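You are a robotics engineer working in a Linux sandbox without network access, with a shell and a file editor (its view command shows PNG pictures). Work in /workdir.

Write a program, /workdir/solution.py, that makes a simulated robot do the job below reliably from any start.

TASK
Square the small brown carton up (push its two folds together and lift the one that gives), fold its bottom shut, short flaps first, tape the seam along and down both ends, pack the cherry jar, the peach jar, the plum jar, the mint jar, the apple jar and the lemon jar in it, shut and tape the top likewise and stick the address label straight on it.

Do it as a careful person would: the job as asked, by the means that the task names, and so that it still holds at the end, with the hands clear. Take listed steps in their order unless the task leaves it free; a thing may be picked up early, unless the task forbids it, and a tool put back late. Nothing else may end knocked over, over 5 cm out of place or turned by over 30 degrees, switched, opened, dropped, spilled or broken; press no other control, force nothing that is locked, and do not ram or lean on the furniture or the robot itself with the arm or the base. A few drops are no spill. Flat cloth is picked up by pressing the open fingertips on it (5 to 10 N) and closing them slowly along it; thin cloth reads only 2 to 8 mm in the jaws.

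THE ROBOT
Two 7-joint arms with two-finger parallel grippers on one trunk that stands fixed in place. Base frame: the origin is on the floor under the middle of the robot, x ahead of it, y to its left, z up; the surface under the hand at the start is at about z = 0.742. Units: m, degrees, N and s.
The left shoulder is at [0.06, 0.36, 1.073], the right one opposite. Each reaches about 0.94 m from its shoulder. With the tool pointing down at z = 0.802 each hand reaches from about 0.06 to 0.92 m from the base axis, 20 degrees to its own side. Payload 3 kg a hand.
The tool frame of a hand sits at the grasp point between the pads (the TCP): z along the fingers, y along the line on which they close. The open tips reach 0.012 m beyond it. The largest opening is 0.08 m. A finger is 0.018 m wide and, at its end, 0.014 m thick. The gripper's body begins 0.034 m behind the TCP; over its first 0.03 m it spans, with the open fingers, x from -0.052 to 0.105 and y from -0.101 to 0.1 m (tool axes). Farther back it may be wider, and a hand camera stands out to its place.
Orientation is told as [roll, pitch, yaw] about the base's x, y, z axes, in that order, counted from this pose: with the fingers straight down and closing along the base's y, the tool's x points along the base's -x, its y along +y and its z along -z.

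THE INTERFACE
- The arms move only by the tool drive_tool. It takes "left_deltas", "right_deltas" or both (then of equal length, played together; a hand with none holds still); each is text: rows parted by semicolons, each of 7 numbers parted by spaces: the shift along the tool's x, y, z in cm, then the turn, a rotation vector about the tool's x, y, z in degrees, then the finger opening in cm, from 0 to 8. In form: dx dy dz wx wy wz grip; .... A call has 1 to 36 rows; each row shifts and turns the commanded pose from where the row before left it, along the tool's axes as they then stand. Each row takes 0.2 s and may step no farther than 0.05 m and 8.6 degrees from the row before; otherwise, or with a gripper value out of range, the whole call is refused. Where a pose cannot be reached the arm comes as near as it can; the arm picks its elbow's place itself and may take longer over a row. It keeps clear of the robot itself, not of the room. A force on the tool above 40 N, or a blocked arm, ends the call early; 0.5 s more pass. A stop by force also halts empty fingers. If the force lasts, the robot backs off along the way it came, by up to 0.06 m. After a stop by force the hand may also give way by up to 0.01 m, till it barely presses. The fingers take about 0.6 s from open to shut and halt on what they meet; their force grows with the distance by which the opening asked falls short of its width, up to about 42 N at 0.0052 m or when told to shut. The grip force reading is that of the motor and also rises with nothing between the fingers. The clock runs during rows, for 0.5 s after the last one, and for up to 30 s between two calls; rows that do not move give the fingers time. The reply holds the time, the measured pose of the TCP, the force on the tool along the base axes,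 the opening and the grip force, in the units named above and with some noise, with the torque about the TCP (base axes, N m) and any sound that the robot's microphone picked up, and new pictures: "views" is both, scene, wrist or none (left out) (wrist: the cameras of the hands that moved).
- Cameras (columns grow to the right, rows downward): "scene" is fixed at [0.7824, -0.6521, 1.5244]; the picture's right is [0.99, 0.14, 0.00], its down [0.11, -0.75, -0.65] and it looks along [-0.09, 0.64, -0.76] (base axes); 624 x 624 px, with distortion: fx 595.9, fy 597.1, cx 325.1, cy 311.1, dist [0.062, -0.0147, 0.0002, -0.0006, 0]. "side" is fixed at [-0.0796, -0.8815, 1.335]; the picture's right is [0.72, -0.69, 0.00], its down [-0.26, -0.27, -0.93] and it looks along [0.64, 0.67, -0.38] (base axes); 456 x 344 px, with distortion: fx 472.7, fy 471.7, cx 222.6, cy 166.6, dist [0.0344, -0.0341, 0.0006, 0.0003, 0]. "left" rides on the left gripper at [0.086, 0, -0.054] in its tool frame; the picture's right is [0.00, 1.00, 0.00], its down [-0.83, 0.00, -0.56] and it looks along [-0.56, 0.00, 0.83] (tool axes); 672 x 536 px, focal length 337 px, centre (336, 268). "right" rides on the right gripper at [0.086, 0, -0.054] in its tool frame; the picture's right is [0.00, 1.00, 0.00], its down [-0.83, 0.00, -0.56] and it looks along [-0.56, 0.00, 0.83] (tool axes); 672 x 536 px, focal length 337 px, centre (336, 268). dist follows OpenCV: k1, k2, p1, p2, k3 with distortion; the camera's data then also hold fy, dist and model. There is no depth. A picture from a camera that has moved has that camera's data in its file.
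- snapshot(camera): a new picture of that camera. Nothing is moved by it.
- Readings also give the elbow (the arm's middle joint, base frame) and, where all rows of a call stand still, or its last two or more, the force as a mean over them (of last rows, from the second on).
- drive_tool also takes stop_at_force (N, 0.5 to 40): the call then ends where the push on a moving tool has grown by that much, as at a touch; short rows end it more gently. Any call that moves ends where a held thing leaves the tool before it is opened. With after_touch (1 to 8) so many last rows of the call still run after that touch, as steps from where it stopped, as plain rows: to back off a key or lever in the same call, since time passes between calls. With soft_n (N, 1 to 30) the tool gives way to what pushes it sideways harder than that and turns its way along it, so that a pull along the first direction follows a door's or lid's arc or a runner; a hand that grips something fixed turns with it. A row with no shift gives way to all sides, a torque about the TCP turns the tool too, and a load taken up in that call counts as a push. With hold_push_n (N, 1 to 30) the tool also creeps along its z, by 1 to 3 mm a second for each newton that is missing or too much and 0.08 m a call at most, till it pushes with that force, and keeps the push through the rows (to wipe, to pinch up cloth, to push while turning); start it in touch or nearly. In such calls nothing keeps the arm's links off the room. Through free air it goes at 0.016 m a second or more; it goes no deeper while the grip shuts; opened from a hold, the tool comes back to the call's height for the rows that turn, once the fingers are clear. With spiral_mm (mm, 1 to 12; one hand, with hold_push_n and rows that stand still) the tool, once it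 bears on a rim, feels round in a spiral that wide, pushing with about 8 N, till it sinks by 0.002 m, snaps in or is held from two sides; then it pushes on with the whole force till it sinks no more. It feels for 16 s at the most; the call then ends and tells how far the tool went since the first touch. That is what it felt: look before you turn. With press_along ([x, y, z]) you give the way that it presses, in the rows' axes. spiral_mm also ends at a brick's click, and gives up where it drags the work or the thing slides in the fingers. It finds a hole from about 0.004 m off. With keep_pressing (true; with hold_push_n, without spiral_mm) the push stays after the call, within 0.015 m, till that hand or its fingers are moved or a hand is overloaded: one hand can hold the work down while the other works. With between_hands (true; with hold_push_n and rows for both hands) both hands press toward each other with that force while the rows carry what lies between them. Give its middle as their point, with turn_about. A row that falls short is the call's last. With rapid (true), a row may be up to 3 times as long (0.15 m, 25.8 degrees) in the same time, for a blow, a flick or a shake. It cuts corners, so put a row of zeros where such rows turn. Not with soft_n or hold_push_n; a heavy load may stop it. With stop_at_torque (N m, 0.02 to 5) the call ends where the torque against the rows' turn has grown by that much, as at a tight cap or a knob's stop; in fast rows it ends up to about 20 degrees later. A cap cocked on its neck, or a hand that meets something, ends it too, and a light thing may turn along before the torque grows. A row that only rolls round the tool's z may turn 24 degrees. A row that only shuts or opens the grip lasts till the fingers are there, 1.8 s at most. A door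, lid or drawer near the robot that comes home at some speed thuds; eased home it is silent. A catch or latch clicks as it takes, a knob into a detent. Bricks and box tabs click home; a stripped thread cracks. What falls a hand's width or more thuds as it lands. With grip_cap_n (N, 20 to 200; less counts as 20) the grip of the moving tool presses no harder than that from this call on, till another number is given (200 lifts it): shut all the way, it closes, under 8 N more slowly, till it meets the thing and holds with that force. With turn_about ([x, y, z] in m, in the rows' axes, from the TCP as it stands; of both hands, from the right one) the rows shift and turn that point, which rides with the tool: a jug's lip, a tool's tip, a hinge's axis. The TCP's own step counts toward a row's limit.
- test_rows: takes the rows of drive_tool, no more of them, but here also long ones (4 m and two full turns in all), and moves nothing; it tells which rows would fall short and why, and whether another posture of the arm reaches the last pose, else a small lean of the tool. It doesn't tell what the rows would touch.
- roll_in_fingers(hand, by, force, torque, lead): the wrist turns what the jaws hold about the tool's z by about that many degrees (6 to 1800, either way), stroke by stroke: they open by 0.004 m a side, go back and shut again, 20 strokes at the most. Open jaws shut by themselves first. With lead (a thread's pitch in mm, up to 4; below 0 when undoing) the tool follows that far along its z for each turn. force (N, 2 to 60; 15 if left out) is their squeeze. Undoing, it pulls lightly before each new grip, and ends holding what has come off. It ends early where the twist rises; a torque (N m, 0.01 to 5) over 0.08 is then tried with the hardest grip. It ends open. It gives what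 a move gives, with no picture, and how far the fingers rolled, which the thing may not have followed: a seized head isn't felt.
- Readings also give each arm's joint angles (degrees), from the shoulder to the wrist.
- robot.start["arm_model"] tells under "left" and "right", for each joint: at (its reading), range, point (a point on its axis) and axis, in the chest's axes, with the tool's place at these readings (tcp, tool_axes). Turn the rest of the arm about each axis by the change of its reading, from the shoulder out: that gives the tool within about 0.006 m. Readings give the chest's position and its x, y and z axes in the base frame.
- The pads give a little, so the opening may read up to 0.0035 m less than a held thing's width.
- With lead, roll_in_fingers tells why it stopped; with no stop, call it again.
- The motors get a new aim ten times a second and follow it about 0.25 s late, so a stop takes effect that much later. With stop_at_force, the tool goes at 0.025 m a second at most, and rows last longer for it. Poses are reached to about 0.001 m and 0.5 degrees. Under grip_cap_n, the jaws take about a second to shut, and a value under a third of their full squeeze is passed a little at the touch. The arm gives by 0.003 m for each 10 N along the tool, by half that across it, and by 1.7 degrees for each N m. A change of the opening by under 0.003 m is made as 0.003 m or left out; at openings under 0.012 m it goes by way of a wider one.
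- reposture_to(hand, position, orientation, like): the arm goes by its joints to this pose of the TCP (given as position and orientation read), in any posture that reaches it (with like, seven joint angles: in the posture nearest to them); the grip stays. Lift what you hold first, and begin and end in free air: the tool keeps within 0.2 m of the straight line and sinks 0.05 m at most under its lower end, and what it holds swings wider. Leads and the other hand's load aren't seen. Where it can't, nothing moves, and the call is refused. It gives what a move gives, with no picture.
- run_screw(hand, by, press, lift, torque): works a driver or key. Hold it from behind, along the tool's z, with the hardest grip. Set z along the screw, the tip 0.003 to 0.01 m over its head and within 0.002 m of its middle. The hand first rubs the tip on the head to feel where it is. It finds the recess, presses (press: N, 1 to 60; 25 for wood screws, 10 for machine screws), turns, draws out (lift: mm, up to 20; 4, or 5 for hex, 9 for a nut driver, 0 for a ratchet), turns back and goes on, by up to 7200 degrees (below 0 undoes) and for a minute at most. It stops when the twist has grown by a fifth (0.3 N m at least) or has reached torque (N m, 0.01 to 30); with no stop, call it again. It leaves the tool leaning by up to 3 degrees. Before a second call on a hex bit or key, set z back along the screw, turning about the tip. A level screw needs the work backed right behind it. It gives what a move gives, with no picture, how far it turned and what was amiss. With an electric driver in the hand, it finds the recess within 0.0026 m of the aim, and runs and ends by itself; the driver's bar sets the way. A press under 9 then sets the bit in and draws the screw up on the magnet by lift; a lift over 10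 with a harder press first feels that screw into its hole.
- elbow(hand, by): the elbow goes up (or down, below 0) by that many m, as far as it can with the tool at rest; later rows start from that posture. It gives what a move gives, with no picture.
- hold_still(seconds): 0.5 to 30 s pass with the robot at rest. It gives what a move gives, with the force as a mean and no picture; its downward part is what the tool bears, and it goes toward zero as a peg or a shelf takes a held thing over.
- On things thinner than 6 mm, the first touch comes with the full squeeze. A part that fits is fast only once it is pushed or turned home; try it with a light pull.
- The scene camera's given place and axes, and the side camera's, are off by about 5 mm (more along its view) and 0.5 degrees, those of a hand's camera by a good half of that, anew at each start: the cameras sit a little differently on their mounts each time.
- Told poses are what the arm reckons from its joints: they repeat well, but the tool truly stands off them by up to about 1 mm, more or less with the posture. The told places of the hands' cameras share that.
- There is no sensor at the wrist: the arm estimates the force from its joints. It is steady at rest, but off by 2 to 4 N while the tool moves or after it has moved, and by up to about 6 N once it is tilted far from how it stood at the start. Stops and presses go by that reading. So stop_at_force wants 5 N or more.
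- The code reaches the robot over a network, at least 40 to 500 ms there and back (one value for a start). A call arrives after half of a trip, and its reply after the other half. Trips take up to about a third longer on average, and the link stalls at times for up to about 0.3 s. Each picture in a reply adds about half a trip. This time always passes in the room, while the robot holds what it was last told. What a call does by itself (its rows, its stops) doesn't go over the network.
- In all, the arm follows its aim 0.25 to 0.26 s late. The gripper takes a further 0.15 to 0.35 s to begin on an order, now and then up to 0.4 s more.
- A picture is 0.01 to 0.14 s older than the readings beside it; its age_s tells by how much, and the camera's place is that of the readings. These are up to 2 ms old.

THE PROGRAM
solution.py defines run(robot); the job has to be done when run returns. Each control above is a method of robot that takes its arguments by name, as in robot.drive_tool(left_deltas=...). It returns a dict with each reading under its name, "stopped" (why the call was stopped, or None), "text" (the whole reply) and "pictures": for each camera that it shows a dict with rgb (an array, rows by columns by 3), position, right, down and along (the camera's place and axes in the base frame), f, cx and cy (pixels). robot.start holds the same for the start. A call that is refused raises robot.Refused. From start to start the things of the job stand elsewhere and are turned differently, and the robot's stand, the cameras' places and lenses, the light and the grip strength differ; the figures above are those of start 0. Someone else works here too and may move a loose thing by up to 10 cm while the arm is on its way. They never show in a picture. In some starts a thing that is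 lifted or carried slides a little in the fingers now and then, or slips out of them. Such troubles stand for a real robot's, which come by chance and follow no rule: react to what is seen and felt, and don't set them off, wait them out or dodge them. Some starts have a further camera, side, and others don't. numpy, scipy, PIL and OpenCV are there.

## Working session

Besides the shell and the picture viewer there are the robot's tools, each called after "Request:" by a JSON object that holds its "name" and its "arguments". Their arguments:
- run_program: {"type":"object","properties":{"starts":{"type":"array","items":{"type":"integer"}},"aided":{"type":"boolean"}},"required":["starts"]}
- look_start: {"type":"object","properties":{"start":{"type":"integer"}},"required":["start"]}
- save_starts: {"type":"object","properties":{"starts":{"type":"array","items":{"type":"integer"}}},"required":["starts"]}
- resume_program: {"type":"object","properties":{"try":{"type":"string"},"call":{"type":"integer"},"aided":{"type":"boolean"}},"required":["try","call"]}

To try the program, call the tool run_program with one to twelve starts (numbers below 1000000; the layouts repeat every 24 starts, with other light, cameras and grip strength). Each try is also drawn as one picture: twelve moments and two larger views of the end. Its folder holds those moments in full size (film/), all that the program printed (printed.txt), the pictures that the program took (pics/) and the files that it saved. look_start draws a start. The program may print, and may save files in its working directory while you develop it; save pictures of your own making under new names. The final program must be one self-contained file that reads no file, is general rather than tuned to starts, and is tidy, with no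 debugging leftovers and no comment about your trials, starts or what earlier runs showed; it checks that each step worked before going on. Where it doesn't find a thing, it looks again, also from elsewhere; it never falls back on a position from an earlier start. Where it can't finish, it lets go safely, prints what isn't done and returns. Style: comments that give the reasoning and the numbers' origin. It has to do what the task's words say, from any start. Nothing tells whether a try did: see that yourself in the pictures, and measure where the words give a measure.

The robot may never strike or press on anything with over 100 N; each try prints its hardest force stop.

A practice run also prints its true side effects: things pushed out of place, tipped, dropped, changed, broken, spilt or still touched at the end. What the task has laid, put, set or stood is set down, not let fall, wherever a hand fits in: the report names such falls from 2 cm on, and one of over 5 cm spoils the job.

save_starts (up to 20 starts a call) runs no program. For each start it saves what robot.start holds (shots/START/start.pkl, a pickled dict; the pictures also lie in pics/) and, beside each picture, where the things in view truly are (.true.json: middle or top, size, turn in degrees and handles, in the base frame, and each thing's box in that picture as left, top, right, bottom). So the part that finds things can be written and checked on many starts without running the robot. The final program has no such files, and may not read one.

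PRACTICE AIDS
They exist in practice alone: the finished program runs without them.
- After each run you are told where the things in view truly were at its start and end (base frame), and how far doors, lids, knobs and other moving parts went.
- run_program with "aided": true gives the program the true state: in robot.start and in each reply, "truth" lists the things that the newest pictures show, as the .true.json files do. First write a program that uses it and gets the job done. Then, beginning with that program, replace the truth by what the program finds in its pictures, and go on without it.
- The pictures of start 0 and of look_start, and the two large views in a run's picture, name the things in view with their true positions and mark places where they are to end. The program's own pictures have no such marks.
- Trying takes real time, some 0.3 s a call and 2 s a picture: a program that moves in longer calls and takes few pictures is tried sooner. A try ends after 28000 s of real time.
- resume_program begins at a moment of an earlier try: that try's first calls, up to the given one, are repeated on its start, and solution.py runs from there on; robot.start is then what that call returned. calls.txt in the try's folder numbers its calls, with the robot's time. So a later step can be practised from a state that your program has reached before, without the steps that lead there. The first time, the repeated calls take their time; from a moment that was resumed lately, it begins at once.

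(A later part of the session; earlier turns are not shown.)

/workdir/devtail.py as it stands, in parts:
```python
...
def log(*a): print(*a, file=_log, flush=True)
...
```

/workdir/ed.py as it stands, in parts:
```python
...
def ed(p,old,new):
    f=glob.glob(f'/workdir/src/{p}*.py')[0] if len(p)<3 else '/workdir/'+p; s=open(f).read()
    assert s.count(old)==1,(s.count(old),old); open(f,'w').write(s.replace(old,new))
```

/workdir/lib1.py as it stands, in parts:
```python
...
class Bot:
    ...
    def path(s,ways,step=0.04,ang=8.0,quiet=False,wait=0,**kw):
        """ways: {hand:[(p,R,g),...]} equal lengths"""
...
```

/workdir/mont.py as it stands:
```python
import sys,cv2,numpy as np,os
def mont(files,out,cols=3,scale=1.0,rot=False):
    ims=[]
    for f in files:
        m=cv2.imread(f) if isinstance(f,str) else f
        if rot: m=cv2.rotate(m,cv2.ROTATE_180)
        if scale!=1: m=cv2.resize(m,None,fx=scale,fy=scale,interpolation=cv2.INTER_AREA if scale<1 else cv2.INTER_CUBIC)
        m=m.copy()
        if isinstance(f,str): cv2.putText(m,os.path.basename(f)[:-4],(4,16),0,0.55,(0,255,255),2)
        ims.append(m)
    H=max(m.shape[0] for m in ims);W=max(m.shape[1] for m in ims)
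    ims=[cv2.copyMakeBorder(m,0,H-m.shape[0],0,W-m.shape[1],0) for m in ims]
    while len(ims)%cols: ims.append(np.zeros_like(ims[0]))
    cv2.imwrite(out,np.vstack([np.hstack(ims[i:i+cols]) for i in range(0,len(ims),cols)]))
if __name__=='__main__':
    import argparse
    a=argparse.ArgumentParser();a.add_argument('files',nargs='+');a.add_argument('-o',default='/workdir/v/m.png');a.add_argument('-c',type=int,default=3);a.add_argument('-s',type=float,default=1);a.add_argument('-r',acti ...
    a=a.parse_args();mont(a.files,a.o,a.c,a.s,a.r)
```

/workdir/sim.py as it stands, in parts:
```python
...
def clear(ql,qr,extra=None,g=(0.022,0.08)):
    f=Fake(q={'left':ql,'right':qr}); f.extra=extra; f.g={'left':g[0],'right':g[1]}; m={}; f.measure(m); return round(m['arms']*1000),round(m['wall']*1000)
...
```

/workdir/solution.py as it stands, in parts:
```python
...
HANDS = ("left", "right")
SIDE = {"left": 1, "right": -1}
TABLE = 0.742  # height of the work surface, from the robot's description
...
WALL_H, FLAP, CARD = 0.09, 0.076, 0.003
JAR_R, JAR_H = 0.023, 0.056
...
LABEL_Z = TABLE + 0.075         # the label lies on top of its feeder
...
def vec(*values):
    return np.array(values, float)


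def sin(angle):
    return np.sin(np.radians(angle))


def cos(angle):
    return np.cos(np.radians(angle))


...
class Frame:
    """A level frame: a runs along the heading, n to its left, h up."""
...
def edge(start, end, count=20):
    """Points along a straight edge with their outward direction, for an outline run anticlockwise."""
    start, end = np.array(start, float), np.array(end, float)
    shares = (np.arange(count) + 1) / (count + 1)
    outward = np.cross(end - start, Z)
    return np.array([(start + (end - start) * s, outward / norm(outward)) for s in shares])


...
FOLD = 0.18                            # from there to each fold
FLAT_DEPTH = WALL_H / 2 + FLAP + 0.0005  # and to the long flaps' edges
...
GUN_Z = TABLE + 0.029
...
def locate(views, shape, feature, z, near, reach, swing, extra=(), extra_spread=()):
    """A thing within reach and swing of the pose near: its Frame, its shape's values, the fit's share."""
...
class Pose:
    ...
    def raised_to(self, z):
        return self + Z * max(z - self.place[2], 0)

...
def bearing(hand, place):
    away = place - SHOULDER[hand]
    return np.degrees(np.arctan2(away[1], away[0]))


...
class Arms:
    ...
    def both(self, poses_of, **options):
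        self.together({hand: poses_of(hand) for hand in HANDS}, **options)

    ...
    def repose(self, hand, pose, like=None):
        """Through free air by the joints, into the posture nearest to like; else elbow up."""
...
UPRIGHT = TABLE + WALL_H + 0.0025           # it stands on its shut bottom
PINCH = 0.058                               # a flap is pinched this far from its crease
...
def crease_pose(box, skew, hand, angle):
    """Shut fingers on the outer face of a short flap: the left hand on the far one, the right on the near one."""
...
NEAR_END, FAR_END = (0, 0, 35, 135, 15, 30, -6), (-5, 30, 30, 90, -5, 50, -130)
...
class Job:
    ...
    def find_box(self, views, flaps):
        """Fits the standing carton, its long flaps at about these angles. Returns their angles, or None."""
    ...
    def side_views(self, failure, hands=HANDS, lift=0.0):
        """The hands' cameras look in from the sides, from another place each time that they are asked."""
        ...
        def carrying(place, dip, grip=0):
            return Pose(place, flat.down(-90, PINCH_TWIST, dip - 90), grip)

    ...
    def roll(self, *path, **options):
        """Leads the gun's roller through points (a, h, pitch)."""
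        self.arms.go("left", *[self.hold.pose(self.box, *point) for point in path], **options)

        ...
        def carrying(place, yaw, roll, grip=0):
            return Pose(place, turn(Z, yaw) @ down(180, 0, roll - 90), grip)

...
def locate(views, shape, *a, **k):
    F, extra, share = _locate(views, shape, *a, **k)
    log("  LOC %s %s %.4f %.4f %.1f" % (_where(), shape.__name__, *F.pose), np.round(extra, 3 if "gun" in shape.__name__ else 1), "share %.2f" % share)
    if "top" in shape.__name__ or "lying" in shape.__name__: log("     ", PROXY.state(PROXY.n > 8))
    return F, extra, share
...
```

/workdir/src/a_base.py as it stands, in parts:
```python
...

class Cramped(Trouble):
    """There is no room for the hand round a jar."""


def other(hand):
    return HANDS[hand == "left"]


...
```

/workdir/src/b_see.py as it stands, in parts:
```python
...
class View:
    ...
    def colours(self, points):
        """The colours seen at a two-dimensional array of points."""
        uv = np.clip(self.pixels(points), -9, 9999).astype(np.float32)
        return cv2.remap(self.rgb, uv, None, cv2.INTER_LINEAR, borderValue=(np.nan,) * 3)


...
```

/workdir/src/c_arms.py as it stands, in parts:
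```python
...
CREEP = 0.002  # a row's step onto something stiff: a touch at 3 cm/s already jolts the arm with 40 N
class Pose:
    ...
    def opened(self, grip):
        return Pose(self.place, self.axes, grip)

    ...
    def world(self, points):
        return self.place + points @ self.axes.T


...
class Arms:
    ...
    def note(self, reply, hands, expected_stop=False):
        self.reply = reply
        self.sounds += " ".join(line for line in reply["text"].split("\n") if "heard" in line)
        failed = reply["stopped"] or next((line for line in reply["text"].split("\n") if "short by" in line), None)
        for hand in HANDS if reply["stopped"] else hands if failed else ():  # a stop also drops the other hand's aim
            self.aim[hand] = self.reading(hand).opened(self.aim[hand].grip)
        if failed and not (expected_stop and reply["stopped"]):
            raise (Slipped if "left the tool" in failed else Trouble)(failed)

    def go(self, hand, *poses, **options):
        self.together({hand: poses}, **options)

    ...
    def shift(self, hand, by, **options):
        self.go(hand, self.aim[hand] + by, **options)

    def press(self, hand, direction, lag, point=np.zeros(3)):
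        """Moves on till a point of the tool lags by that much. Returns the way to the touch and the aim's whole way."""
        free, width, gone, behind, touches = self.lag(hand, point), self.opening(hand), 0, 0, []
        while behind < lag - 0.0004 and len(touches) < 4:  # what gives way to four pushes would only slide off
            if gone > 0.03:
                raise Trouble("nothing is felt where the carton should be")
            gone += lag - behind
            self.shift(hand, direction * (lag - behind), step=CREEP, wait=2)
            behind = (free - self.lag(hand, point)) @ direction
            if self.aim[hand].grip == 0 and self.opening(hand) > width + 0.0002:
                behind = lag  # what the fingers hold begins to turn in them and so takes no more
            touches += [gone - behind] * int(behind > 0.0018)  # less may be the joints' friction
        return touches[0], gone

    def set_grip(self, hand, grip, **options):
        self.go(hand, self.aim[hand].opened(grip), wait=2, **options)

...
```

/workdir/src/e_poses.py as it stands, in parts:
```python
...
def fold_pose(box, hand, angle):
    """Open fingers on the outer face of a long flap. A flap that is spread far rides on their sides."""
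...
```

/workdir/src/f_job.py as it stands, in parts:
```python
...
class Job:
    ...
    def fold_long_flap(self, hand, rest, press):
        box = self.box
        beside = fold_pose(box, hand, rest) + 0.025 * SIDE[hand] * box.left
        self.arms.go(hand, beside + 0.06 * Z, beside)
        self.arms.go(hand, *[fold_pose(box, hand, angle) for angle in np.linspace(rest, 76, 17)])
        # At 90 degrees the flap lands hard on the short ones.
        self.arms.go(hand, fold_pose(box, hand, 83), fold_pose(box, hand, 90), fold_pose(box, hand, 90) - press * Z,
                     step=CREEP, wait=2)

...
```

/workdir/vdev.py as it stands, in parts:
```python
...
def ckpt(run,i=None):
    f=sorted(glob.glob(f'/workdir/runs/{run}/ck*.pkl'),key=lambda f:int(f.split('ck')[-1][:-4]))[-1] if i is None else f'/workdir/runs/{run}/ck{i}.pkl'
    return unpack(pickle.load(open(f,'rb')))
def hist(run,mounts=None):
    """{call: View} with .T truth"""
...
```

```bash
cd /workdir && cat > v/tails.py <<'E'
import sys,re; sys.path.insert(0,'/workdir')
from vdev import *
ims=[]
for run in sys.argv[1:]:
    H=hist(run); L=open(f'/workdir/runs/{run}/log.txt').read()
    n=int(re.findall(r'(?m)^(\d+) taped:\d+ RP \|l',L)[-1]); box=ckpt(run,11)['job']['box']
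    for k,end in zip((n+1,n+2),(1,-1)):
        P=box.world(np.array([[(end*0.1085,m,h) for m in np.arange(-0.04,0.04,0.0005)] for h in np.arange(0.005,-0.095,-0.0005)]))
        m=np.ascontiguousarray(np.nan_to_num(H[k].colours(P),nan=60).astype(np.uint8)[...,::-1])
        for h in range(0,100,10): cv2.line(m,(0,10+2*h),(15,10+2*h),(255,255,0),1)
        ims.append(m)
while len(ims)%8: ims.append(ims[0]*0)
cv2.imwrite('/workdir/v/m.png',np.vstack([np.hstack(ims[i:i+8]) for i in range(0,len(ims),8)]))
E
python3 v/tails.py 083_start1{08,09,10,11,12,13,14,15,17,18,19}
```

```text
(no output)
```

View /workdir/v/m.png

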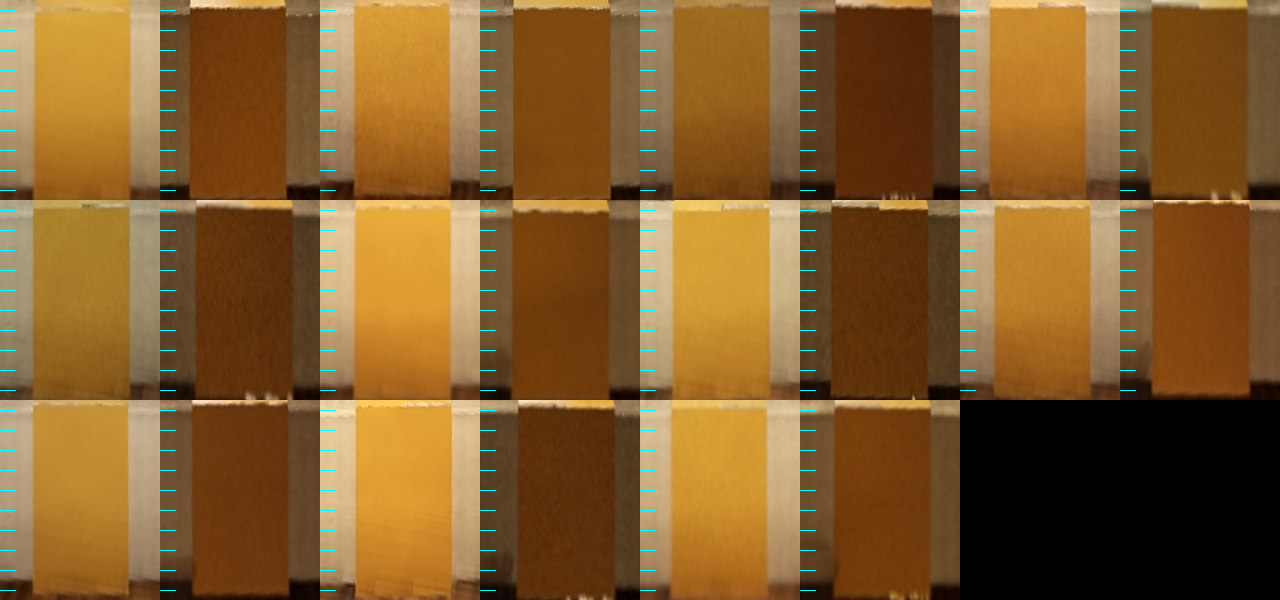

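```bash
cd /workdir && cat ed.py; grep -n "CREEP" src/*.py | cut -c1-170; cat src/b_see.py
```

```text
"""ed(file_prefix, old, new): exact unique replace in src"""
import glob
def ed(p,old,new):
    f=glob.glob(f'/workdir/src/{p}*.py')[0] if len(p)<3 else '/workdir/'+p; s=open(f).read()
    assert s.count(old)==1,(s.count(old),old); open(f,'w').write(s.replace(old,new))
src/c_arms.py:6:CREEP = 0.002  # a row's step onto something stiff: a touch at 3 cm/s already jolts the arm with 40 N
src/c_arms.py:152:            self.shift(hand, direction * (lag - behind), step=CREEP, wait=2)
src/f_job.py:449:        arms.go("right", twisted, twisted - 0.0065 * Z, step=CREEP, swing=1, wait=2)
src/f_job.py:462:                     step=CREEP, wait=2)
src/f_job.py:490:                arms.go("left", pose, step=CREEP, wait=2)
src/f_job.py:516:                arms.go("right", holding, step=CREEP)
src/f_job.py:548:        arms.go("right", hold - 0.0075 * Z, step=CREEP, wait=2)
src/f_job.py:789:        heights = (0.012, *np.arange(0.005, -0.004, -CREEP), -0.003, -0.003, 0.012, 0.012)


# ---------------------------------------------------------------- seeing

class View:
    """A hand camera's picture. Pixels that show the robot's hands are NaN."""

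    def __init__(self, hand, picture, hiding, mount):
        self.hand, self.focal = hand, picture["f"]
        self.centre = vec(picture["cx"], picture["cy"])
        self.told_place = np.array(picture["position"], float)
        self.told_axes = np.column_stack([picture["right"], picture["down"], picture["along"]])
        self.remount(mount)
        self.rgb = picture["rgb"].astype(np.float32)
        hidden = np.zeros(self.rgb.shape[:2], np.uint8)
        for corners in hiding:
            corners = corners[(corners - self.place) @ self.axes[:, 2] > 0.02]
            if len(corners) > 2:
                cv2.fillConvexPoly(hidden, cv2.convexHull(self.pixels(corners).astype(np.int32)), 1)
        self.rgb[hidden > 0] = np.nan

    def remount(self, mount):
        """mount: how the camera truly sits against its told place, a shift and a turn in its own axes."""
        self.place = self.told_place + self.told_axes @ mount[:3]
        self.axes = self.told_axes @ Rotation.from_rotvec(mount[3:], degrees=True).as_matrix()

    def pixels(self, points):
        rays = (points - self.place) @ self.axes
        return self.centre + self.focal * rays[..., :2] / np.maximum(rays[..., 2:], 1e-3)

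    def cast(self, pixel, z):
        ray = self.axes @ np.append((pixel - self.centre) / self.focal, 1.0)
        return self.place + ray * (z - self.place[2]) / ray[2]

    def colours(self, points):
        """The colours seen at a two-dimensional array of points."""
        uv = np.clip(self.pixels(points), -9, 9999).astype(np.float32)
        return cv2.remap(self.rgb, uv, None, cv2.INTER_LINEAR, borderValue=(np.nan,) * 3)


def level_grid(middle, reach, z, step):
    xs, ys = (np.arange(c - r, c + r, step) for c, r in zip(middle, np.broadcast_to(reach, 2)))
    return np.stack([*np.meshgrid(xs, ys, indexing="ij"), np.full((len(xs), len(ys)), z)], -1)


def circle(radius, count):
    angles = np.arange(count) * 360 / count
    return radius * np.column_stack([cos(angles), sin(angles), 0 * angles])


# Each of these rises where the named thing begins, whatever the exposure and the colour cast.

def cardness(rgb):
    """Card is brighter and yellower than wood, and yellower than glare."""
    return (2 * rgb[..., 1] - 0.7 * rgb[..., 0] - rgb[..., 2]) / 60


def redness(rgb):
    return 4 * (rgb[..., 0] + rgb[..., 2] - 2 * rgb[..., 1]) / (rgb.sum(-1) + 60)


def greyness(rgb):
    """Grey paper against reddish wood."""
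    return (2 * rgb[..., 1] - 1.4 * rgb[..., 0]) / 60


def whiteness(rgb):
    return rgb.min(-1) / 100


CORNERS = ((1, -1), (1, 1), (-1, 1), (-1, -1))  # of a rectangle, anticlockwise


def edge(start, end, count=20):
    """Points along a straight edge with their outward direction, for an outline run anticlockwise."""
    start, end = np.array(start, float), np.array(end, float)
    shares = (np.arange(count) + 1) / (count + 1)
    outward = np.cross(end - start, Z)
    return np.array([(start + (end - start) * s, outward / norm(outward)) for s in shares])


def search_outline(views, outline, feature, z, middle, reach, headings, step=0.003):
    """The pose (x, y, heading) near the middle at which the outline best follows the pictures' edges."""
    half = int(norm(outline[:, 0, :2]).max() / step) + 2
    grid = level_grid(middle, np.add(reach, half * step), z, step)
    layers, scores = np.round(outline[:, 0, 2] / 0.015), [0] * len(headings)
    for layer in set(layers):  # the pictures are laid on each height that the outline has
        part = outline[layers == layer]
        slopes = np.zeros((2, *grid.shape[:2]), np.float32)
        for view in views:
            level = cv2.GaussianBlur(feature(view.colours(grid + part[:, 0, 2].mean() * Z)), (0, 0), 1.2)
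            slope = np.nan_to_num(np.gradient(level))
            # Saturated, so that a long faint edge counts for more than a short glaring one.
            slopes += slope / (np.hypot(*slope) + 0.05)
        for (index, heading), axis in product(enumerate(headings), range(2)):
            points, outward = (part @ turn(Z, heading).T).transpose(1, 0, 2)
            kernel = np.zeros((2 * half + 1,) * 2, np.float32)
            np.add.at(kernel, tuple(np.round(points[:, :2] / step).astype(int).T + half), -outward[:, axis])
            scores[index] += cv2.filter2D(slopes[axis], -1, kernel)[half:-half, half:-half]
    index, i, j = np.unravel_index(np.argmax(scores), np.shape(scores))
    return vec(*grid[i + half, j + half, :2], headings[index])


def fit_outline(views, shape, feature, z, guess, spread):
    """Moves an outline onto the nearest edges in the pictures.

    guess holds x, y, heading and then the arguments of shape; spread is how far each may be off.
    Returns the fitted values and the share of the visible outline that lies on an edge.
    """
    def placed(values):
        frame, outline = Frame(*values[:3], z), shape(*values[3:])
        return frame.world(outline[:, 0]), outline[:, 1] @ frame.axes.T

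    guess, spread = np.array(guess, float), np.array(spread, float)
    values, share = guess, 0.0
    for reach in (0.012, 0.006, 0.004):
        points, outward = placed(values)
        offsets = np.arange(-reach - 0.002, reach + 0.00201, 0.0005)
        sideways = np.cross(Z, outward)
        found, visible = [], 0
        for view in views:
            lines = points[:, None] + outward[:, None] * offsets[:, None]
            level = sum(feature(view.colours(lines + sideways[:, None] * s)) for s in (-0.002, 0, 0.002)) / 3
            level = cv2.blur(np.nan_to_num(level, nan=1e4), (3, 1))
            fall = level[:, :-6] - level[:, 6:]  # over 3 mm, which spans a blurred edge
            seen = level.max(1) < 100
            peak = (fall * (1 - 0.4 * (offsets[3:-3] / reach) ** 2)).argmax(1)
            usable = seen & (fall.max(1) > 0.08)
            pixel = view.pixels(points + outward * offsets[3:-3][peak, None])
            tangent = view.pixels(points + sideways * 0.001) - view.pixels(points)
            across = tangent[:, ::-1] * (1, -1) / norm(tangent)[:, None]
            # Scaled so that the misses come out in metres at the thing.
            across *= ((points - view.place) @ view.axes[:, 2] / view.focal)[:, None]
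            found.append((view, usable, pixel, across))
            visible += seen.sum()

        def misses(trial):
            moved = placed(trial)[0]
            return np.concatenate([((v.pixels(moved) - p) * a).sum(1)[u] for v, u, p, a in found])

        def cost(trial):
            return np.append(misses(trial) / (reach / 6), (trial - guess) / spread)

        values = least_squares(cost, values, loss="cauchy", x_scale=spread, max_nfev=15).x
        # An outline that is mostly hidden cannot reach a good share.
        share = (abs(misses(values)) < 0.002).sum() / max(visible, 0.45 * len(points))
    return values, share


def ring_depth(view, middles, radius=LID_RING):
    """How much darker than the white on both sides the ring is, in blue, at 24 places round each middle."""
    blue = [view.colours(middles[:, None] + circle(radius + d, 24))[..., 2] for d in (-0.003, 0, 0.0026)]
    return (blue[0] + blue[2]) / 2 - blue[1], np.minimum(blue[0], blue[2]) - blue[1]


def find_lids(view, middle, reach, z):
    """Upright jars in one picture: a list of (pixel of the lid's middle, its ring's tint)."""
    step = 0.0015
    grid = level_grid(middle, reach, z, step)
    blue = view.colours(grid)[..., 2]

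    def shifted(offset):
        shift = np.float32([[1, 0, -offset[1] / step], [0, 1, -offset[0] / step]])
        return cv2.warpAffine(blue, shift, blue.shape[::-1], borderValue=np.nan)

    # A lid is a white disc with a dark ring, brighter than what lies round it.
    score = 0
    for way in circle(1.0, 16):
        inner, ring, outer, beyond = (shifted(way * r) for r in (0.011, LID_RING, 0.0172, 0.025))
        score = score + np.tanh(((inner + outer) / 2 - ring) / 8) + 0.6 * np.tanh((inner - beyond) / 25)
    score = np.nan_to_num(score / 16)
    lids = []
    while score.max() > 0.8 and len(lids) < 12:
        i, j = np.unravel_index(score.argmax(), score.shape)
        score[max(i - 20, 0):i + 21, max(j - 20, 0):j + 21] = 0
        near = level_grid(grid[i, j, :2], 0.0024, z, 0.0002).reshape(-1, 3)
        depth, clear = ring_depth(view, near)
        k = np.nan_to_num(np.sqrt(np.maximum(depth, 0)).mean(1)).argmax()
        white, ring = (view.colours(near[k] + circle(r, 24)[None])[0] for r in (0.0105, LID_RING))
        white = np.percentile(white, 70, 0)
        ringed = (clear[k] > -2).mean() > 0.55 and (depth[k] > 2).mean() > 0.8
        if ringed and white.min() > max(70, 0.68 * white.max()) and depth[k].mean() > 5:
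            lids.append((view.pixels(near[k]), 1 - np.median(ring, 0) / white))
    return lids


# Direction of the light that each lid's ring takes away (red, green, blue), in the task's order.
JAR_TINTS = {"cherry": (0.36, 0.67, 0.65), "peach": (0.14, 0.40, 0.91), "plum": (0.53, 0.63, 0.57),
             "mint": (0.60, 0.33, 0.72), "apple": (0.42, 0.59, 0.69), "lemon": (0.09, 0.17, 0.98)}


def gather_lids(views, middle, reach, z=TABLE + JAR_H):
    """Groups the lids of several pictures by place: one list of (view, pixel, tint) for each jar."""
    groups = []
    for view in views:
        for pixel, tint in find_lids(view, middle, reach, z):
            place = view.cast(pixel, TABLE + JAR_H)
            same = [group for group in groups if norm(lid_place(group) - place) < 0.02]
            if same:
                same[0].append((view, pixel, tint))
            else:
                groups.append([(view, pixel, tint)])
    return groups


def lid_place(group):
    places = np.array([view.cast(pixel, TABLE + JAR_H) for view, pixel, _ in group])
    ranges = norm(places - [view.place for view, _, _ in group])
    return np.average(places, 0, ranges ** -4)  # near, steep views are much the better ones


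def name_jars(groups, names, places=None):
    """Gives each name the group whose ring has the best fitting tint, and which is near its old place."""
    if not groups or not names:
        return {}
    tints = np.array([sum(tint for _, _, tint in group) for group in groups])
    cost = norm((tints / norm(tints)[:, None])[None] - np.array([JAR_TINTS[name] for name in names])[:, None])
    cost += [0.5 / len(group) for group in groups]  # a lid that one picture alone shows may be none
    if places:
        cost += [[norm(lid_place(group) - places[name]) > 0.13 for group in groups] for name in names]
    return {names[row]: groups[column] for row, column in zip(*linear_sum_assignment(cost))}


def fit_mounts(groups):
    """How each hand camera truly sits: a lid must come out at the same place from every side."""
    spread = np.repeat([0.002, 0.25], 3)  # the told mounts are off by about 3 mm and 0.3 degrees in all

    def cost(values):
        mounts = dict(zip(HANDS, values.reshape(2, 6) * spread))
        misses = []
        for group in groups:
            for view, _, _ in group:
                view.remount(mounts[view.hand])
            place = lid_place(group)
            misses += [(view.pixels(place) - pixel) / 0.5 for view, pixel, _ in group]
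        return np.concatenate([values, *misses])

    values = least_squares(cost, np.zeros(12), loss="soft_l1", f_scale=2.0).x
    return dict(zip(HANDS, values.reshape(2, 6) * spread))


# The flat carton's frame has its origin midway between the folds, with the bottom flaps toward -a.
FOLD = 0.18                            # from there to each fold
FLAT_DEPTH = WALL_H / 2 + FLAP + 0.0005  # and to the long flaps' edges


def lying_outline(angle=2.0):
    """The upper layer of the lying carton, opened by this angle: a level long wall and a sloping short one."""
    a, n = FLAT_DEPTH, FOLD - CARD
    short = a - np.interp(angle, [2, 10], [0, 0.0035])  # when flat, the longer flap shows from underneath
    low, high = 0.004, 0.0045 + 2 * HALF_W * sin(angle)
    right = -n + 2 * HALF_W * (1 - cos(angle))
    ridge = right + 2 * HALF_L - 0.008
    return np.vstack([edge((a, n, low), (-a, n, low), 30), edge((-a, right, high), (a, right, high), 30),
                      edge((-a, ridge, high), (-a, right, high)), edge((a, right, high), (a, ridge, high)),
                      edge((-short, n, low), (-short, ridge, high), 14), edge((short, ridge, high), (short, n, low), 14)])


def top_outline(left=90.0, right=90.0, skew=0.0):
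    """The long flaps of a standing carton, about their creases. 90 is shut, 0 upright, -90 spread out."""
    edges = []
    for side, angle in ((1, left), (-1, right)):
        crease = vec(side * HALF_W * sin(skew), side * HALF_W * cos(skew), 0)
        rim = crease + FLAP * vec(0, -side * sin(angle), cos(angle))
        inner, outer = (rim, crease + side * Y * CARD / 2) if angle > 0 else (crease, rim)
        end = side * X * (HALF_L - CARD / 2)
        corners = [inner + end, outer + end, outer - end, inner - end]
        edges += [edge(corners[i], corners[i + 1], count=count) for i, count in enumerate((12, 24, 12))]
    return np.vstack(edges)


def rim_outline(lean=0.0, skew=0.0):
    """The edges of the four open flaps. The short ones stand upright, the long ones lean outward."""
    corners = [vec(a * HALF_L + n * HALF_W * sin(skew), n * HALF_W * cos(skew), FLAP) for a, n in CORNERS]
    shifts = [FLAP * vec(0, n * sin(lean), cos(lean) - 1) * abs(n) for n in (-1, 0, 1, 0)]
    return np.vstack([edge(corners[i - 1] + shift, corners[i] + shift) for i, shift in enumerate(shifts)])


# The tape gun lies on its side. Its frame has a along the handle and its origin at the handle's mid height.
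GUN_Z = TABLE + 0.029
GUN_HUB, GUN_ROLLER, ROLLER_R = vec(0.129, 0.028, 0.026), vec(0.235, -0.032, 0), 0.0115


def gun_outline(half_width=0.012):
    """The red parts. The handle is tall, so it looks wider from the side."""
    ways, w = circle(1.0, 30), half_width
    return np.vstack([edge((-0.055, -w, 0), (0.045, -w, 0), count=16), edge((0.045, w, 0), (-0.055, w, 0), count=16),
                      edge((-0.058, w, 0.006), (-0.058, -w, 0.006), count=10),
                      np.stack([GUN_HUB + 0.036 * ways, ways], 1)])


def hub_rim(picture):
    """How far the held gun's red hub reaches along a fan of rays in the picture. It is 4 cm from the camera."""
    angles, lengths = np.arange(0, 100, 10), np.arange(0, 440, 2)
    rays = (130, 80) + lengths[:, None] * np.column_stack([cos(angles), sin(angles)])[:, None]
    rgb = cv2.blur(cv2.remap(picture["rgb"], rays.astype(np.float32), None, cv2.INTER_LINEAR), (3, 1)) + 1.0
    yellow = (rgb[..., 1] - rgb[..., 2]) / rgb[..., 0]
    return lengths[(yellow[:, 5:] - yellow[:, :-5]).argmax(1)]  # the tape begins there


def tape_contrast(views, box, places):
    """How much more amber than the card beside it the carton's middle line is at places (a, h)."""
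    ns = vec(-0.046, -0.04, 0.04, 0.046, -0.012, -0.004, 0.004, 0.012)
    points = box.world(np.array([[(a, n, h) for n in ns] for a, h in places]))
    rgb = np.array([view.colours(points) for view in views])
    amber = (rgb[..., 0] - rgb[..., 2]) / (rgb[..., 0] + rgb[..., 2] + 20)
    return np.nanmax(np.nanmean(amber[..., 4:], 2) - np.nanmean(amber[..., :4], 2), 0)  # one view is free of glare


def label_outline():
    corners = [(a * LABEL_L / 2, n * LABEL_W / 2, 0) for a, n in CORNERS]
    return np.vstack([edge(corners[i - 1], corners[i], count=15) for i in range(4)])


# The leaflet leans back on a stand. Its frame has its origin at the middle of its foot.
LEAFLET_HALF, LEAFLET_SLOPE = 0.21, 0.63


def leaflet_outline():
    w, top = LEAFLET_HALF, vec(LEAFLET_SLOPE, 0, 1) * 0.025
    return np.vstack([edge((0, w, 0), (0, -w, 0), 60), edge((0, -w, 0), top - w * Y, 12), edge(top + w * Y, (0, w, 0), 12)])


def table_edges(views, middle):
    """x of the table's front edge and y of its right and left ends, found outward from the y middle."""
    step = 0.002
    grid = level_grid((0.65, middle), (0.2, 0.75), TABLE, step)
    rgb = np.array([view.colours(grid) for view in views])
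    wood = np.nanmax((rgb[..., 0] - rgb[..., 2]) / (rgb[..., 0] + rgb[..., 2] + 20), 0)  # one view is free of glare
    # The wall and the next table are not brown; things on the table hide only part of a line across it.
    brown = np.nanpercentile(wood[len(wood) // 3:], 60, 0)
    plain = np.flatnonzero(cv2.blur(np.nan_to_num(brown), (1, 9))[:, 0] < 0.6 * np.nanmedian(brown))
    ys = grid[0, :, 1]
    right = max(ys[plain][ys[plain] < middle - 0.3], default=ys[0])
    left = min(ys[plain][ys[plain] > middle + 0.3], default=ys[-1])
    # The floor is wooden too, but darker.
    light = np.log(rgb.sum(-1) + 30)[:, :, (ys > right) & (ys < left)]
    rise = np.nan_to_num(np.nanmedian(light[:, 4:] - light[:, :-4], (0, 2)))
    return grid[rise.argmax() + 2, 0, 0], right, left


def locate(views, shape, feature, z, near, reach, swing, extra=(), extra_spread=()):
    """A thing within reach and swing of the pose near: its Frame, its shape's values, the fit's share."""
    headings = near[2] + np.arange(-swing, swing + 0.1, 3)
    starts = (search_outline(views, shape(*extra), feature, z, near[:2], reach, headings), near)
    values, share = max((fit_outline(views, shape, feature, z, [*start, *extra], [0.01, 0.01, 4, *extra_spread])
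                         for start in starts), key=lambda fit: fit[1])
    return Frame(*values[:3], z), values[3:], share
```

```bash
cd /workdir && cp -r src src_083 && python3 - <<'E'
from ed import ed
ed('a','''class Cramped(Trouble):''','''class Jolted(Trouble):
    """The force on a hand stopped the arms."""


class Cramped(Trouble):''')
ed('c','''            raise (Slipped if "left the tool" in failed else Trouble)(failed)''',
'''            raise (Slipped if "left the tool" in failed else Jolted if "force" in failed else Trouble)(failed)''')
ed('c','''    def press(self, hand,''','''    def creep(self, hand, *poses, **options):
        """Slowly onto something stiff. If the touch stops the arms even so, both take up their aims once more."""
        holding = self.aim[other(hand)]
        try:
            self.go(hand, *poses, step=CREEP, wait=2, **options)
        except Jolted:
            self.go(other(hand), holding, step=CREEP)
            self.go(hand, *poses, step=CREEP / 2, wait=2, **options)

    def press(self, hand,''')
ed('c','''self.shift(hand, direction * (lag - behind), step=CREEP, wait=2)''','''self.creep(hand, self.aim[hand] + direction * (lag - behind))''')
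ed('c','''        self.go(hand, self.aim[hand].opened(grip), wait=2, **options)''','''        self.creep(hand, self.aim[hand].opened(grip), **options)''')
ed('f','''arms.go("right", twisted, twisted - 0.0065 * Z, step=CREEP, swing=1, wait=2)''','''arms.creep("right", twisted, twisted - 0.0065 * Z, swing=1)''')
ed('f','''        self.arms.go(hand, fold_pose(box, hand, 83), fold_pose(box, hand, 90), fold_pose(box, hand, 90) - press * Z,
                     step=CREEP, wait=2)''','''        self.arms.creep(hand, fold_pose(box, hand, 83), fold_pose(box, hand, 90), fold_pose(box, hand, 90) - press * Z)''')
ed('f','''arms.go("left", pose, step=CREEP, wait=2)''','''arms.creep("left", pose)''')
ed('f','''arms.go("right", hold - 0.0075 * Z, step=CREEP, wait=2)''','''arms.creep("right", hold - 0.0075 * Z)''')
E
awk 'length>120 {print FILENAME":"FNR": "length}' src/*.py | wc -l; awk 'length>120 {print FNR": "$0}' src/[a-e]*.py; cat mk
```

```text
18
256:                       edge((-short, n, low), (-short, ridge, high), 14), edge((short, ridge, high), (short, n, low), 14)])
321:     return np.vstack([edge((0, w, 0), (0, -w, 0), 60), edge((0, -w, 0), top - w * Y, 12), edge(top + w * Y, (0, w, 0), 12)])
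140:         return " ".join(f"{value:.4f}" for value in (*100 * (goal.place - start.place) @ start.axes, *rotation, goal.grip))
9: PINCH_TWIST = 15                            # the hand's slant in the flap's plane, which keeps the wrist off its singularity
#!/usr/bin/env python3
"""mk final | mk LAST [folder:step ...]   env: TRACE, LETGO, EXP=file"""
import sys,glob,pickle,os
src=''.join(open(f).read() for f in sorted(glob.glob('/workdir/src/*.py')))
if sys.argv[1]!='final':
    res=[(a.split(':')[0],int(a.split(':')[1])) for a in sys.argv[2:]]; E=os.environ
    src+=open('/workdir/devtail.py').read()+f'\nLAST={int(sys.argv[1])}\nRESUME={res}\nLET_GO={bool(E.get("LETGO"))}\nTRACE={E.get("TRACE","")!r}\nEXP={open(E["EXP"]).read() if "EXP" in E else ""!r}\n'
    for r in res: print(r,'resume call',pickle.load(open('/workdir/runs/%s/ck%d.pkl'%r,'rb'))['n'])
compile(src,'solution.py','exec'); open('/workdir/solution.py','w').write(src)
```

```bash
cd /workdir && awk 'length>120 {print FNR": "$0}' src/f*.py; cat runs/083_start116/calls.txt | sed -n '405,410p' | cut -c1-160
```

```text
73:         room.label, _, shares["label"] = locate(views, label_outline, whiteness, LABEL_Z, (0.78, middle - 0.36, 0), 0.19, 42)
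74:         room.leaflet, _, shares["leaflet"] = locate(views, leaflet_outline, greyness, TABLE, (0.87, middle, 0), (0.06, 0.1), 6)
93:         self.work = max((Frame(self.room.front + 0.068, y, 20, UPRIGHT) for y in np.arange(-0.01, 0.131, 0.01)), key=merit)
97:         flat, (angle,), share = max((locate(views, lying_outline, cardness, TABLE, self.flat.pose, 0.12, 18, [angle], [spread])
140:         fits = (self.find_box(views, flaps) for views in self.side_views("the standing carton is not to be seen", hands))
166:             zones += [(self.flat, (-FLAT_DEPTH, FLAT_DEPTH), (-FOLD, FOLD)), (self.flat, (-0.101, 0.101), (0, FOLD + 0.08)),
263:                 arms.go(hand, (pose + way_out).raised_to(arms.aim[hand].place[2]), pose + way_out + 0.05 * Z, step=0.012)
306:             self.arms.both(lambda hand: [self.arms.aim[hand] + 0.02 * SIDE[hand] * self.flat.left + 0.005 * Z], step=0.006)
362:             return carrying(vec(*pinch.place[:2], TABLE + free + (PINCH + WALL_H + FLAP) * sin(dip) + 0.09 * cos(dip)), dip)
367:         arms.go("left", *map(hanging, range(25, 91, 13)), stand + (JAR_H + 0.016) * Z, stand + 0.02 * Z, step=0.025, swing=6)
405:         """Bends the long flaps, which lean out by about that much, out of the way. From 150 degrees they spring back to level."""
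424:         arms.both(lambda hand: [crease_pose(box, self.skew, hand, angle) for angle in np.linspace(0, deepest, 12)], wait=12)
584:             # Eased off, the fingers pull the handle straight; it has then rocked out by about its width times the angle.
753:             slant = np.clip(label.heading - bearing("right", label.origin) - 5, 0, 20)  # or the wrist would not bend far enough
405 715.4 s drive_tool
406 715.5 s snapshot
407 715.9 s snapshot
408 716.1 s snapshot
409 718.2 s reposture_to
410 718.4 s snapshot
```

```bash
cd /workdir && python3 - <<'E'
from ed import ed
ed('b','''                      edge((-short, n, low), (-short, ridge, high), 14), edge((short, ridge, high), (short, n, low), 14)])''',
'''                      edge((-short, n, low), (-short, ridge, high), 14),
                      edge((short, ridge, high), (short, n, low), 14)])''')
ed('b','''    return np.vstack([edge((0, w, 0), (0, -w, 0), 60), edge((0, -w, 0), top - w * Y, 12), edge(top + w * Y, (0, w, 0), 12)])''',
'''    return np.vstack([edge(w * Y, -w * Y, 60), edge(-w * Y, top - w * Y, 12), edge(top + w * Y, w * Y, 12)])''')
ed('c','''        return " ".join(f"{value:.4f}" for value in (*100 * (goal.place - start.place) @ start.axes, *rotation, goal.grip))''',
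'''        shift = 100 * (goal.place - start.place) @ start.axes
        return " ".join(f"{value:.4f}" for value in (*shift, *rotation, goal.grip))''')
ed('e','''PINCH_TWIST = 15                            # the hand's slant in the flap's plane, which keeps the wrist off its singularity''',
'''PINCH_TWIST = 15                            # this slant in the flap's plane keeps the wrist off its singularity''')
ed('f','''        shares = {}
        self.flat, _, shares["carton"] = locate(views, lying_outline, cardness, TABLE, (0.69, middle, 0), 0.13, 24)
        room.gun, _, shares["tape gun"] = locate(views, gun_outline, redness, GUN_Z, (0.7, middle + 0.35, 0), 0.16, 36,
                                                 [0.012], [0.003])
        room.label, _, shares["label"] = locate(views, label_outline, whiteness, LABEL_Z, (0.78, middle - 0.36, 0), 0.19, 42)
        room.leaflet, _, shares["leaflet"] = locate(views, leaflet_outline, greyness, TABLE, (0.87, middle, 0), (0.06, 0.1), 6)
''','''        # The gun is looked for left of the carton, the label's feeder right of it and the leaflet behind it.
        fits = {"carton": locate(views, lying_outline, cardness, TABLE, (0.69, middle, 0), 0.13, 24),
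                "tape gun": locate(views, gun_outline, redness, GUN_Z, (0.7, middle + 0.35, 0), 0.16, 36, *HANDLE_FIT),
                "label": locate(views, label_outline, whiteness, LABEL_Z, (0.78, middle - 0.36, 0), 0.19, 42),
                "leaflet": locate(views, leaflet_outline, greyness, TABLE, (0.87, middle, 0), (0.06, 0.1), 6)}
        self.flat, room.gun, room.label, room.leaflet = (frame for frame, _, _ in fits.values())
''')
ed('f','''        return [name for name, share in shares.items() if share < 0.35] + [''','''        return [name for name, (_, _, share) in fits.items() if share < 0.35] + [''')
ed('f','''self.room.gun.pose, 0.2, 180, [0.012], [0.003])''','''self.room.gun.pose, 0.2, 180, *HANDLE_FIT)''')
ed('b','''

def gun_outline(half_width=0.012):
    """The red parts. The handle is tall, so it looks wider from the side."""
''','''HANDLE_FIT = [0.012], [0.003]  # the handle is tall and looks wider from the side, so its half width is fitted too


def gun_outline(half_width):
    """The red parts: the handle and the hub of the roll."""
''')
ed('f','''        self.work = max((Frame(self.room.front + 0.068, y, 20, UPRIGHT) for y in np.arange(-0.01, 0.131, 0.01)), key=merit)''',
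'''        places = [Frame(self.room.front + 0.068, y, 20, UPRIGHT) for y in np.arange(-0.01, 0.131, 0.01)]
        self.work = max(places, key=merit)''')
ed('f','''        flat, (angle,), share = max((locate(views, lying_outline, cardness, TABLE, self.flat.pose, 0.12, 18, [angle], [spread])
                                     for angle in angles), key=lambda fit: fit[2])
''','''        fits = [locate(views, lying_outline, cardness, TABLE, self.flat.pose, 0.12, 18, [angle], [spread])
                for angle in angles]
        flat, (angle,), share = max(fits, key=lambda fit: fit[2])
''')
ed('f','''        fits = (self.find_box(views, flaps) for views in self.side_views("the standing carton is not to be seen", hands))
        return next(filter(None, fits))
''','''        looks = self.side_views("the standing carton is not to be seen", hands)
        return next(filter(None, (self.find_box(views, flaps) for views in looks)))
''')
ed('f','''            zones += [(self.flat, (-FLAT_DEPTH, FLAT_DEPTH), (-FOLD, FOLD)), (self.flat, (-0.101, 0.101), (0, FOLD + 0.08)),
                      (self.flat, (-0.025, 0.025), (-FOLD - 0.1, FOLD + 0.165))]
''','''            zones += [(self.flat, (-FLAT_DEPTH, FLAT_DEPTH), (-FOLD, FOLD)),
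                      (self.flat, (-0.101, 0.101), (0, FOLD + 0.08)),             # the left hand's body
                      (self.flat, (-0.025, 0.025), (-FOLD - 0.1, FOLD + 0.165))]  # its camera, and the right hand
''')
ed('f','''                arms.go(hand, (pose + way_out).raised_to(arms.aim[hand].place[2]), pose + way_out + 0.05 * Z, step=0.012)
''','''                clear = pose + way_out
                arms.go(hand, clear.raised_to(arms.aim[hand].place[2]), clear + 0.05 * Z, step=0.012)
''')
ed('f','''            self.arms.both(lambda hand: [self.arms.aim[hand] + 0.02 * SIDE[hand] * self.flat.left + 0.005 * Z], step=0.006)
''','''            apart = 0.02 * self.flat.left
            self.arms.both(lambda hand: [self.arms.aim[hand] + SIDE[hand] * apart + 0.005 * Z], step=0.006)
''')
ed('f','''            return carrying(vec(*pinch.place[:2], TABLE + free + (PINCH + WALL_H + FLAP) * sin(dip) + 0.09 * cos(dip)), dip)
''','''            hangs = (PINCH + WALL_H + FLAP) * sin(dip) + 0.09 * cos(dip)
            return carrying(vec(*pinch.place[:2], TABLE + free + hangs), dip)
''')
ed('f','''        arms.go("left", *map(hanging, range(25, 91, 13)), stand + (JAR_H + 0.016) * Z, stand + 0.02 * Z, step=0.025, swing=6)
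''','''        arms.go("left", *map(hanging, range(25, 91, 13)), stand + (JAR_H + 0.016) * Z, stand + 0.02 * Z,
                step=0.025, swing=6)
''')
ed('f','''        """Bends the long flaps, which lean out by about that much, out of the way. From 150 degrees they spring back to level."""
''','''        """Bends the long flaps, which now lean out by lean, to 150 degrees. From there they spring back to level."""
''')
ed('f','''        start = {hand: crease_pose(box, self.skew, hand, -24) for hand in HANDS}
        arms.repose("right", start["right"] + 0.1 * Z, NEAR_END)
        arms.repose("left", start["left"] + 0.1 * Z, FAR_END)
        arms.both(lambda hand: [start[hand] + 0.05 * Z, start[hand]], step=0.025)
        arms.both(lambda hand: [crease_pose(box, self.skew, hand, angle) for angle in np.linspace(0, deepest, 12)], wait=12)
        arms.both(lambda hand: [crease_pose(box, self.skew, hand, angle) for angle in np.arange(deepest, 29, -15)]
                  + [crease_pose(box, self.skew, hand, 30) + 0.1 * Z])
''','''        creasing = partial(crease_pose, box, self.skew)
        arms.repose("right", creasing("right", -24) + 0.1 * Z, NEAR_END)
        arms.repose("left", creasing("left", -24) + 0.1 * Z, FAR_END)
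        arms.both(lambda hand: [creasing(hand, -24) + 0.05 * Z, creasing(hand, -24)], step=0.025)
        arms.both(lambda hand: [creasing(hand, angle) for angle in np.linspace(0, deepest, 12)], wait=12)
        arms.both(lambda hand: [*(creasing(hand, angle) for angle in range(deepest, 29, -15)),
                                creasing(hand, 30) + 0.1 * Z])
''')
ed('a','''from itertools import product
''','''from functools import partial
from itertools import product
''')
ed('f','''            # Eased off, the fingers pull the handle straight; it has then rocked out by about its width times the angle.
''','''            # Eased off, the fingers pull the handle straight; it has then rocked out by its width times the angle.
''')
ed('f','''            slant = np.clip(label.heading - bearing("right", label.origin) - 5, 0, 20)  # or the wrist would not bend far enough
''','''            # Without a slant the wrist would not bend far enough for a feeder that is turned to the left.
            slant = np.clip(label.heading - bearing("right", label.origin) - 5, 0, 20)
''')
E
awk 'length>120 {print FILENAME FNR": "$0}' src/*.py; ./mk final && python3 -m pyflakes solution.py 2>&1 | head; grep -n "gun_outline()" *.py | head -3; ./fk 2>&1 | tail -30 | cut -c1-200
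```

```text
python3.13: No module named pyflakes
```

```bash
cd /workdir && cat fk; ls -la fk*.txt /tmp/fk* 2>/dev/null | head; python3 fake.py 20 2>&1 | tail -8 | cut -c1-200; wc solution.py
```

```text
#!/bin/bash
# fk ARGS: fake.py on all layouts in two processes -> /tmp/f.txt
python3 fake.py "$@" 0 1 2 3 4 5 6 7 8 9 10 11 > /tmp/f1.txt 2>&1 & python3 fake.py "$@" 12 13 14 15 16 17 18 19 20 21 22 23 > /tmp/f2.txt 2>&1; wait; cat /tmp/f1.txt /tmp/f2.txt > /tmp/f.txt
  grip_gun:1406 l lenv 0 l[-6,44,1,110,1,9,-184]
  put_gun_back:1449 l lenv 0 l[-6,44,1,111,1,8,-184]
  put_gun_back:1450 l lenv 0 l[-6,44,1,111,1,8,-184]
  grip_gun:1404 l lenv 0 l[-6,44,1,110,1,10,-184]
  grip_gun:1405 l lenv 0 l[-6,44,1,110,1,9,-184]
  grip_gun:1406 l lenv 0 l[-6,44,1,110,1,9,-184]
  put_gun_back:1449 l lenv 0 l[-6,44,1,111,1,8,-184]
  put_gun_back:1450 l lenv 0 l[-6,44,1,111,1,8,-184]
 1777 11993 93429 solution.py
```

```bash
cd /workdir && grep -v "lenv 0\|arms [67]" /tmp/f.txt | cut -c1-150 | head -40
```

```text
LAYOUT 0 work [ 0.613  0.02  20.   ] flat [ 0.71  -0.031 -0.016] wall 0.537 gun [0.669 0.314 8.761] label [ 0.759 -0.396 -0.129]
   grip lemon (20, -0.008) yaw 4 free 0.0111
   parked ch 0.65,0.21>0.59,0.36 pe 0.74,0.18>0.59,0.43 pl 0.81,0.21>0.59,0.26 ap 0.67,-0.26>0.59,-0.25 le 0.90,-0.30>0.59,-0.32
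LAYOUT 1 work [ 0.613  0.03  20.   ] flat [ 0.658  0.096 13.249] wall 0.684 gun [0.71  0.482 6.594] label [ 0.76  -0.247 -0.168]
   grip lemon (32, 0.004) yaw 7 free 0.0103
   parked ch 0.62,0.36>0.59,0.47 pe 0.72,0.38>0.59,0.54 pl 0.80,0.36>0.65,0.40 ap 0.76,-0.11>0.59,-0.22 le 0.90,-0.15>0.59,-0.29
LAYOUT 2 work [ 0.613  0.02  20.   ] flat [0.646 0.033 1.122] wall 0.584 gun [0.715 0.417 0.386] label [ 0.77  -0.335 -8.377]
   parked ch 0.60,0.32>0.59,0.41 pe 0.69,0.28>0.59,0.48
LAYOUT 3 work [ 0.613  0.02  20.   ] flat [ 0.688  0.009 -7.443] wall 0.588 gun [ 0.739  0.408 -3.576] label [ 0.729 -0.343 -5.28 ]
   grip apple (-40, -0.008) yaw 191 free 0.0208
   parked ch 0.60,0.29>0.59,0.30 pe 0.72,0.24>0.59,0.37 mi 0.64,-0.23>0.59,-0.23 ap 0.93,-0.31>0.59,-0.30
LAYOUT 4 work [ 0.613  0.02  20.   ] flat [0.722 0.041 0.01 ] wall 0.634 gun [ 0.724  0.443 -6.217] label [ 0.871 -0.242 -1.831]
   parked ch 0.62,0.31>0.59,0.32 pe 0.72,0.32>0.59,0.39 pl 0.80,0.33>0.59,0.46 mi 0.76,-0.18>0.59,-0.33 le 0.60,-0.17>0.59,-0.24
LAYOUT 5 work [ 0.613  0.02  20.   ] flat [ 0.687 -0.045 12.438] wall 0.535 gun [0.757 0.335 5.804] label [ 0.782 -0.393 -1.461]
   grip plum (12, -0.008) yaw -11 free 0.0197
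   parked ch 0.71,0.18>0.59,0.39 pe 0.63,0.23>0.59,0.32 pl 0.86,0.21>0.68,0.27 ap 0.71,-0.26>0.64,-0.28 le 0.79,-0.29>0.59,-0.41
LAYOUT 6 work [ 0.613  0.04  20.   ] flat [ 0.661  0.104 14.671] wall 0.687 gun [ 0.683  0.505 12.558] label [ 0.736 -0.233  6.584]
   grip mint (20, -0.008) yaw -9 free 0.0073
   parked ch 0.64,0.38>0.59,0.53 pe 0.71,0.37>0.64,0.42 mi 0.88,-0.16>0.79,-0.11 ap 0.77,-0.12>0.59,-0.27
LAYOUT 7 work [ 0.613  0.02  20.   ] flat [ 0.732  0.115 -9.239] wall 0.690 gun [0.733 0.478 0.907] label [ 0.766 -0.25   2.627]
   grip lemon (-16, -0.008) yaw 175 free 0.0161
   grip mint (24, 0.004) yaw -19 free 0.0035
   parked ch 0.65,0.38>0.59,0.23 pe 0.73,0.36>0.59,0.30 pl 0.82,0.38>0.59,0.37 mi 0.90,-0.19>0.64,-0.28 ap 0.67,-0.09>0.59,-0.23 le 0.69,-0.25>0.66,-0
LAYOUT 8 work [ 0.613  0.02  20.   ] flat [ 0.669  0.025 -0.969] wall 0.588 gun [ 0.702  0.382 17.47 ] label [ 0.759 -0.347  0.101]
   parked ch 0.64,0.26>0.59,0.33 pe 0.72,0.28>0.59,0.40 pl 0.80,0.25>0.59,0.47 mi 0.63,-0.27>0.59,-0.23
LAYOUT 9 work [ 0.613  0.02  20.   ] flat [ 0.645  0.024 -2.701] wall 0.588 gun [0.693 0.403 2.783] label [ 0.752 -0.347  1.087]
   parked ch 0.59,0.27>0.59,0.33 pe 0.66,0.27>0.59,0.43 mi 0.65,-0.22>0.59,-0.36
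LAYOUT 10 work [ 0.613  0.02  20.   ] flat [ 0.681  0.114 16.013] wall 0.692 gun [0.644 0.466 1.914] label [ 0.871 -0.215 26.718]
   parked ch 0.61,0.36>0.59,0.52 pe 0.69,0.35>0.80,0.27 mi 0.61,-0.12>0.59,-0.24 le 0.77,-0.12>0.64,-0.29
LAYOUT 11 work [ 0.613  0.03  20.   ] flat [ 0.71   0.119 -0.263] wall 0.684 gun [0.669 0.464 8.583] label [ 0.76  -0.246  0.263]
   parked ch 0.63,0.36>0.59,0.51 pe 0.71,0.35>0.59,0.58 pl 0.83,0.36>0.59,0.41 mi 0.59,-0.13>0.59,-0.26 ap 0.79,-0.09>0.77,-0.13 le 0.62,-0.20>0.64,-0
LAYOUT 12 work [ 0.614  0.07  20.   ] flat [  0.693   0.082 -17.754] wall 0.690 gun [ 0.709  0.486 16.007] label [ 0.74  -0.209 -3.136]
   grip apple (-32, 0.004) yaw 209 free 0.0086
   parked pe 0.71,0.37>0.59,0.28 pl 0.81,0.38>0.59,0.43 mi 0.61,-0.12>0.80,-0.10 ap 0.91,-0.15>0.59,-0.22
LAYOUT 13 work [ 0.612  0.02  20.   ] flat [ 0.715 -0.039 11.142] wall 0.537 gun [ 0.754  0.311 -2.66 ] label [  0.846  -0.38  -12.237]
   grip plum (12, -0.008) yaw -63 free 0.0103
   parked ch 0.63,0.22>0.59,0.24 pe 0.73,0.20>0.59,0.31 pl 0.85,0.21>0.59,0.38
LAYOUT 14 work [ 0.612  0.05  20.   ] flat [ 0.648  0.123 10.023] wall 0.686 gun [ 0.699  0.489 -4.017] label [ 0.744 -0.229 -4.787]
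   grip lemon (28, 0.004) yaw -10 free 0.0053
   parked ch 0.61,0.36>0.59,0.50 pe 0.70,0.36>0.59,0.57 mi 0.68,-0.12>0.59,-0.27 le 0.89,-0.17>0.76,-0.11
```

```bash
cd /workdir && grep -c LAYOUT /tmp/f.txt; grep -i "trouble\|error\|crash" /tmp/f.txt | head; LETGO=1 ./mk 10 083_start116:10
```

```text
24
('083_start116', 10) resume call 408
```

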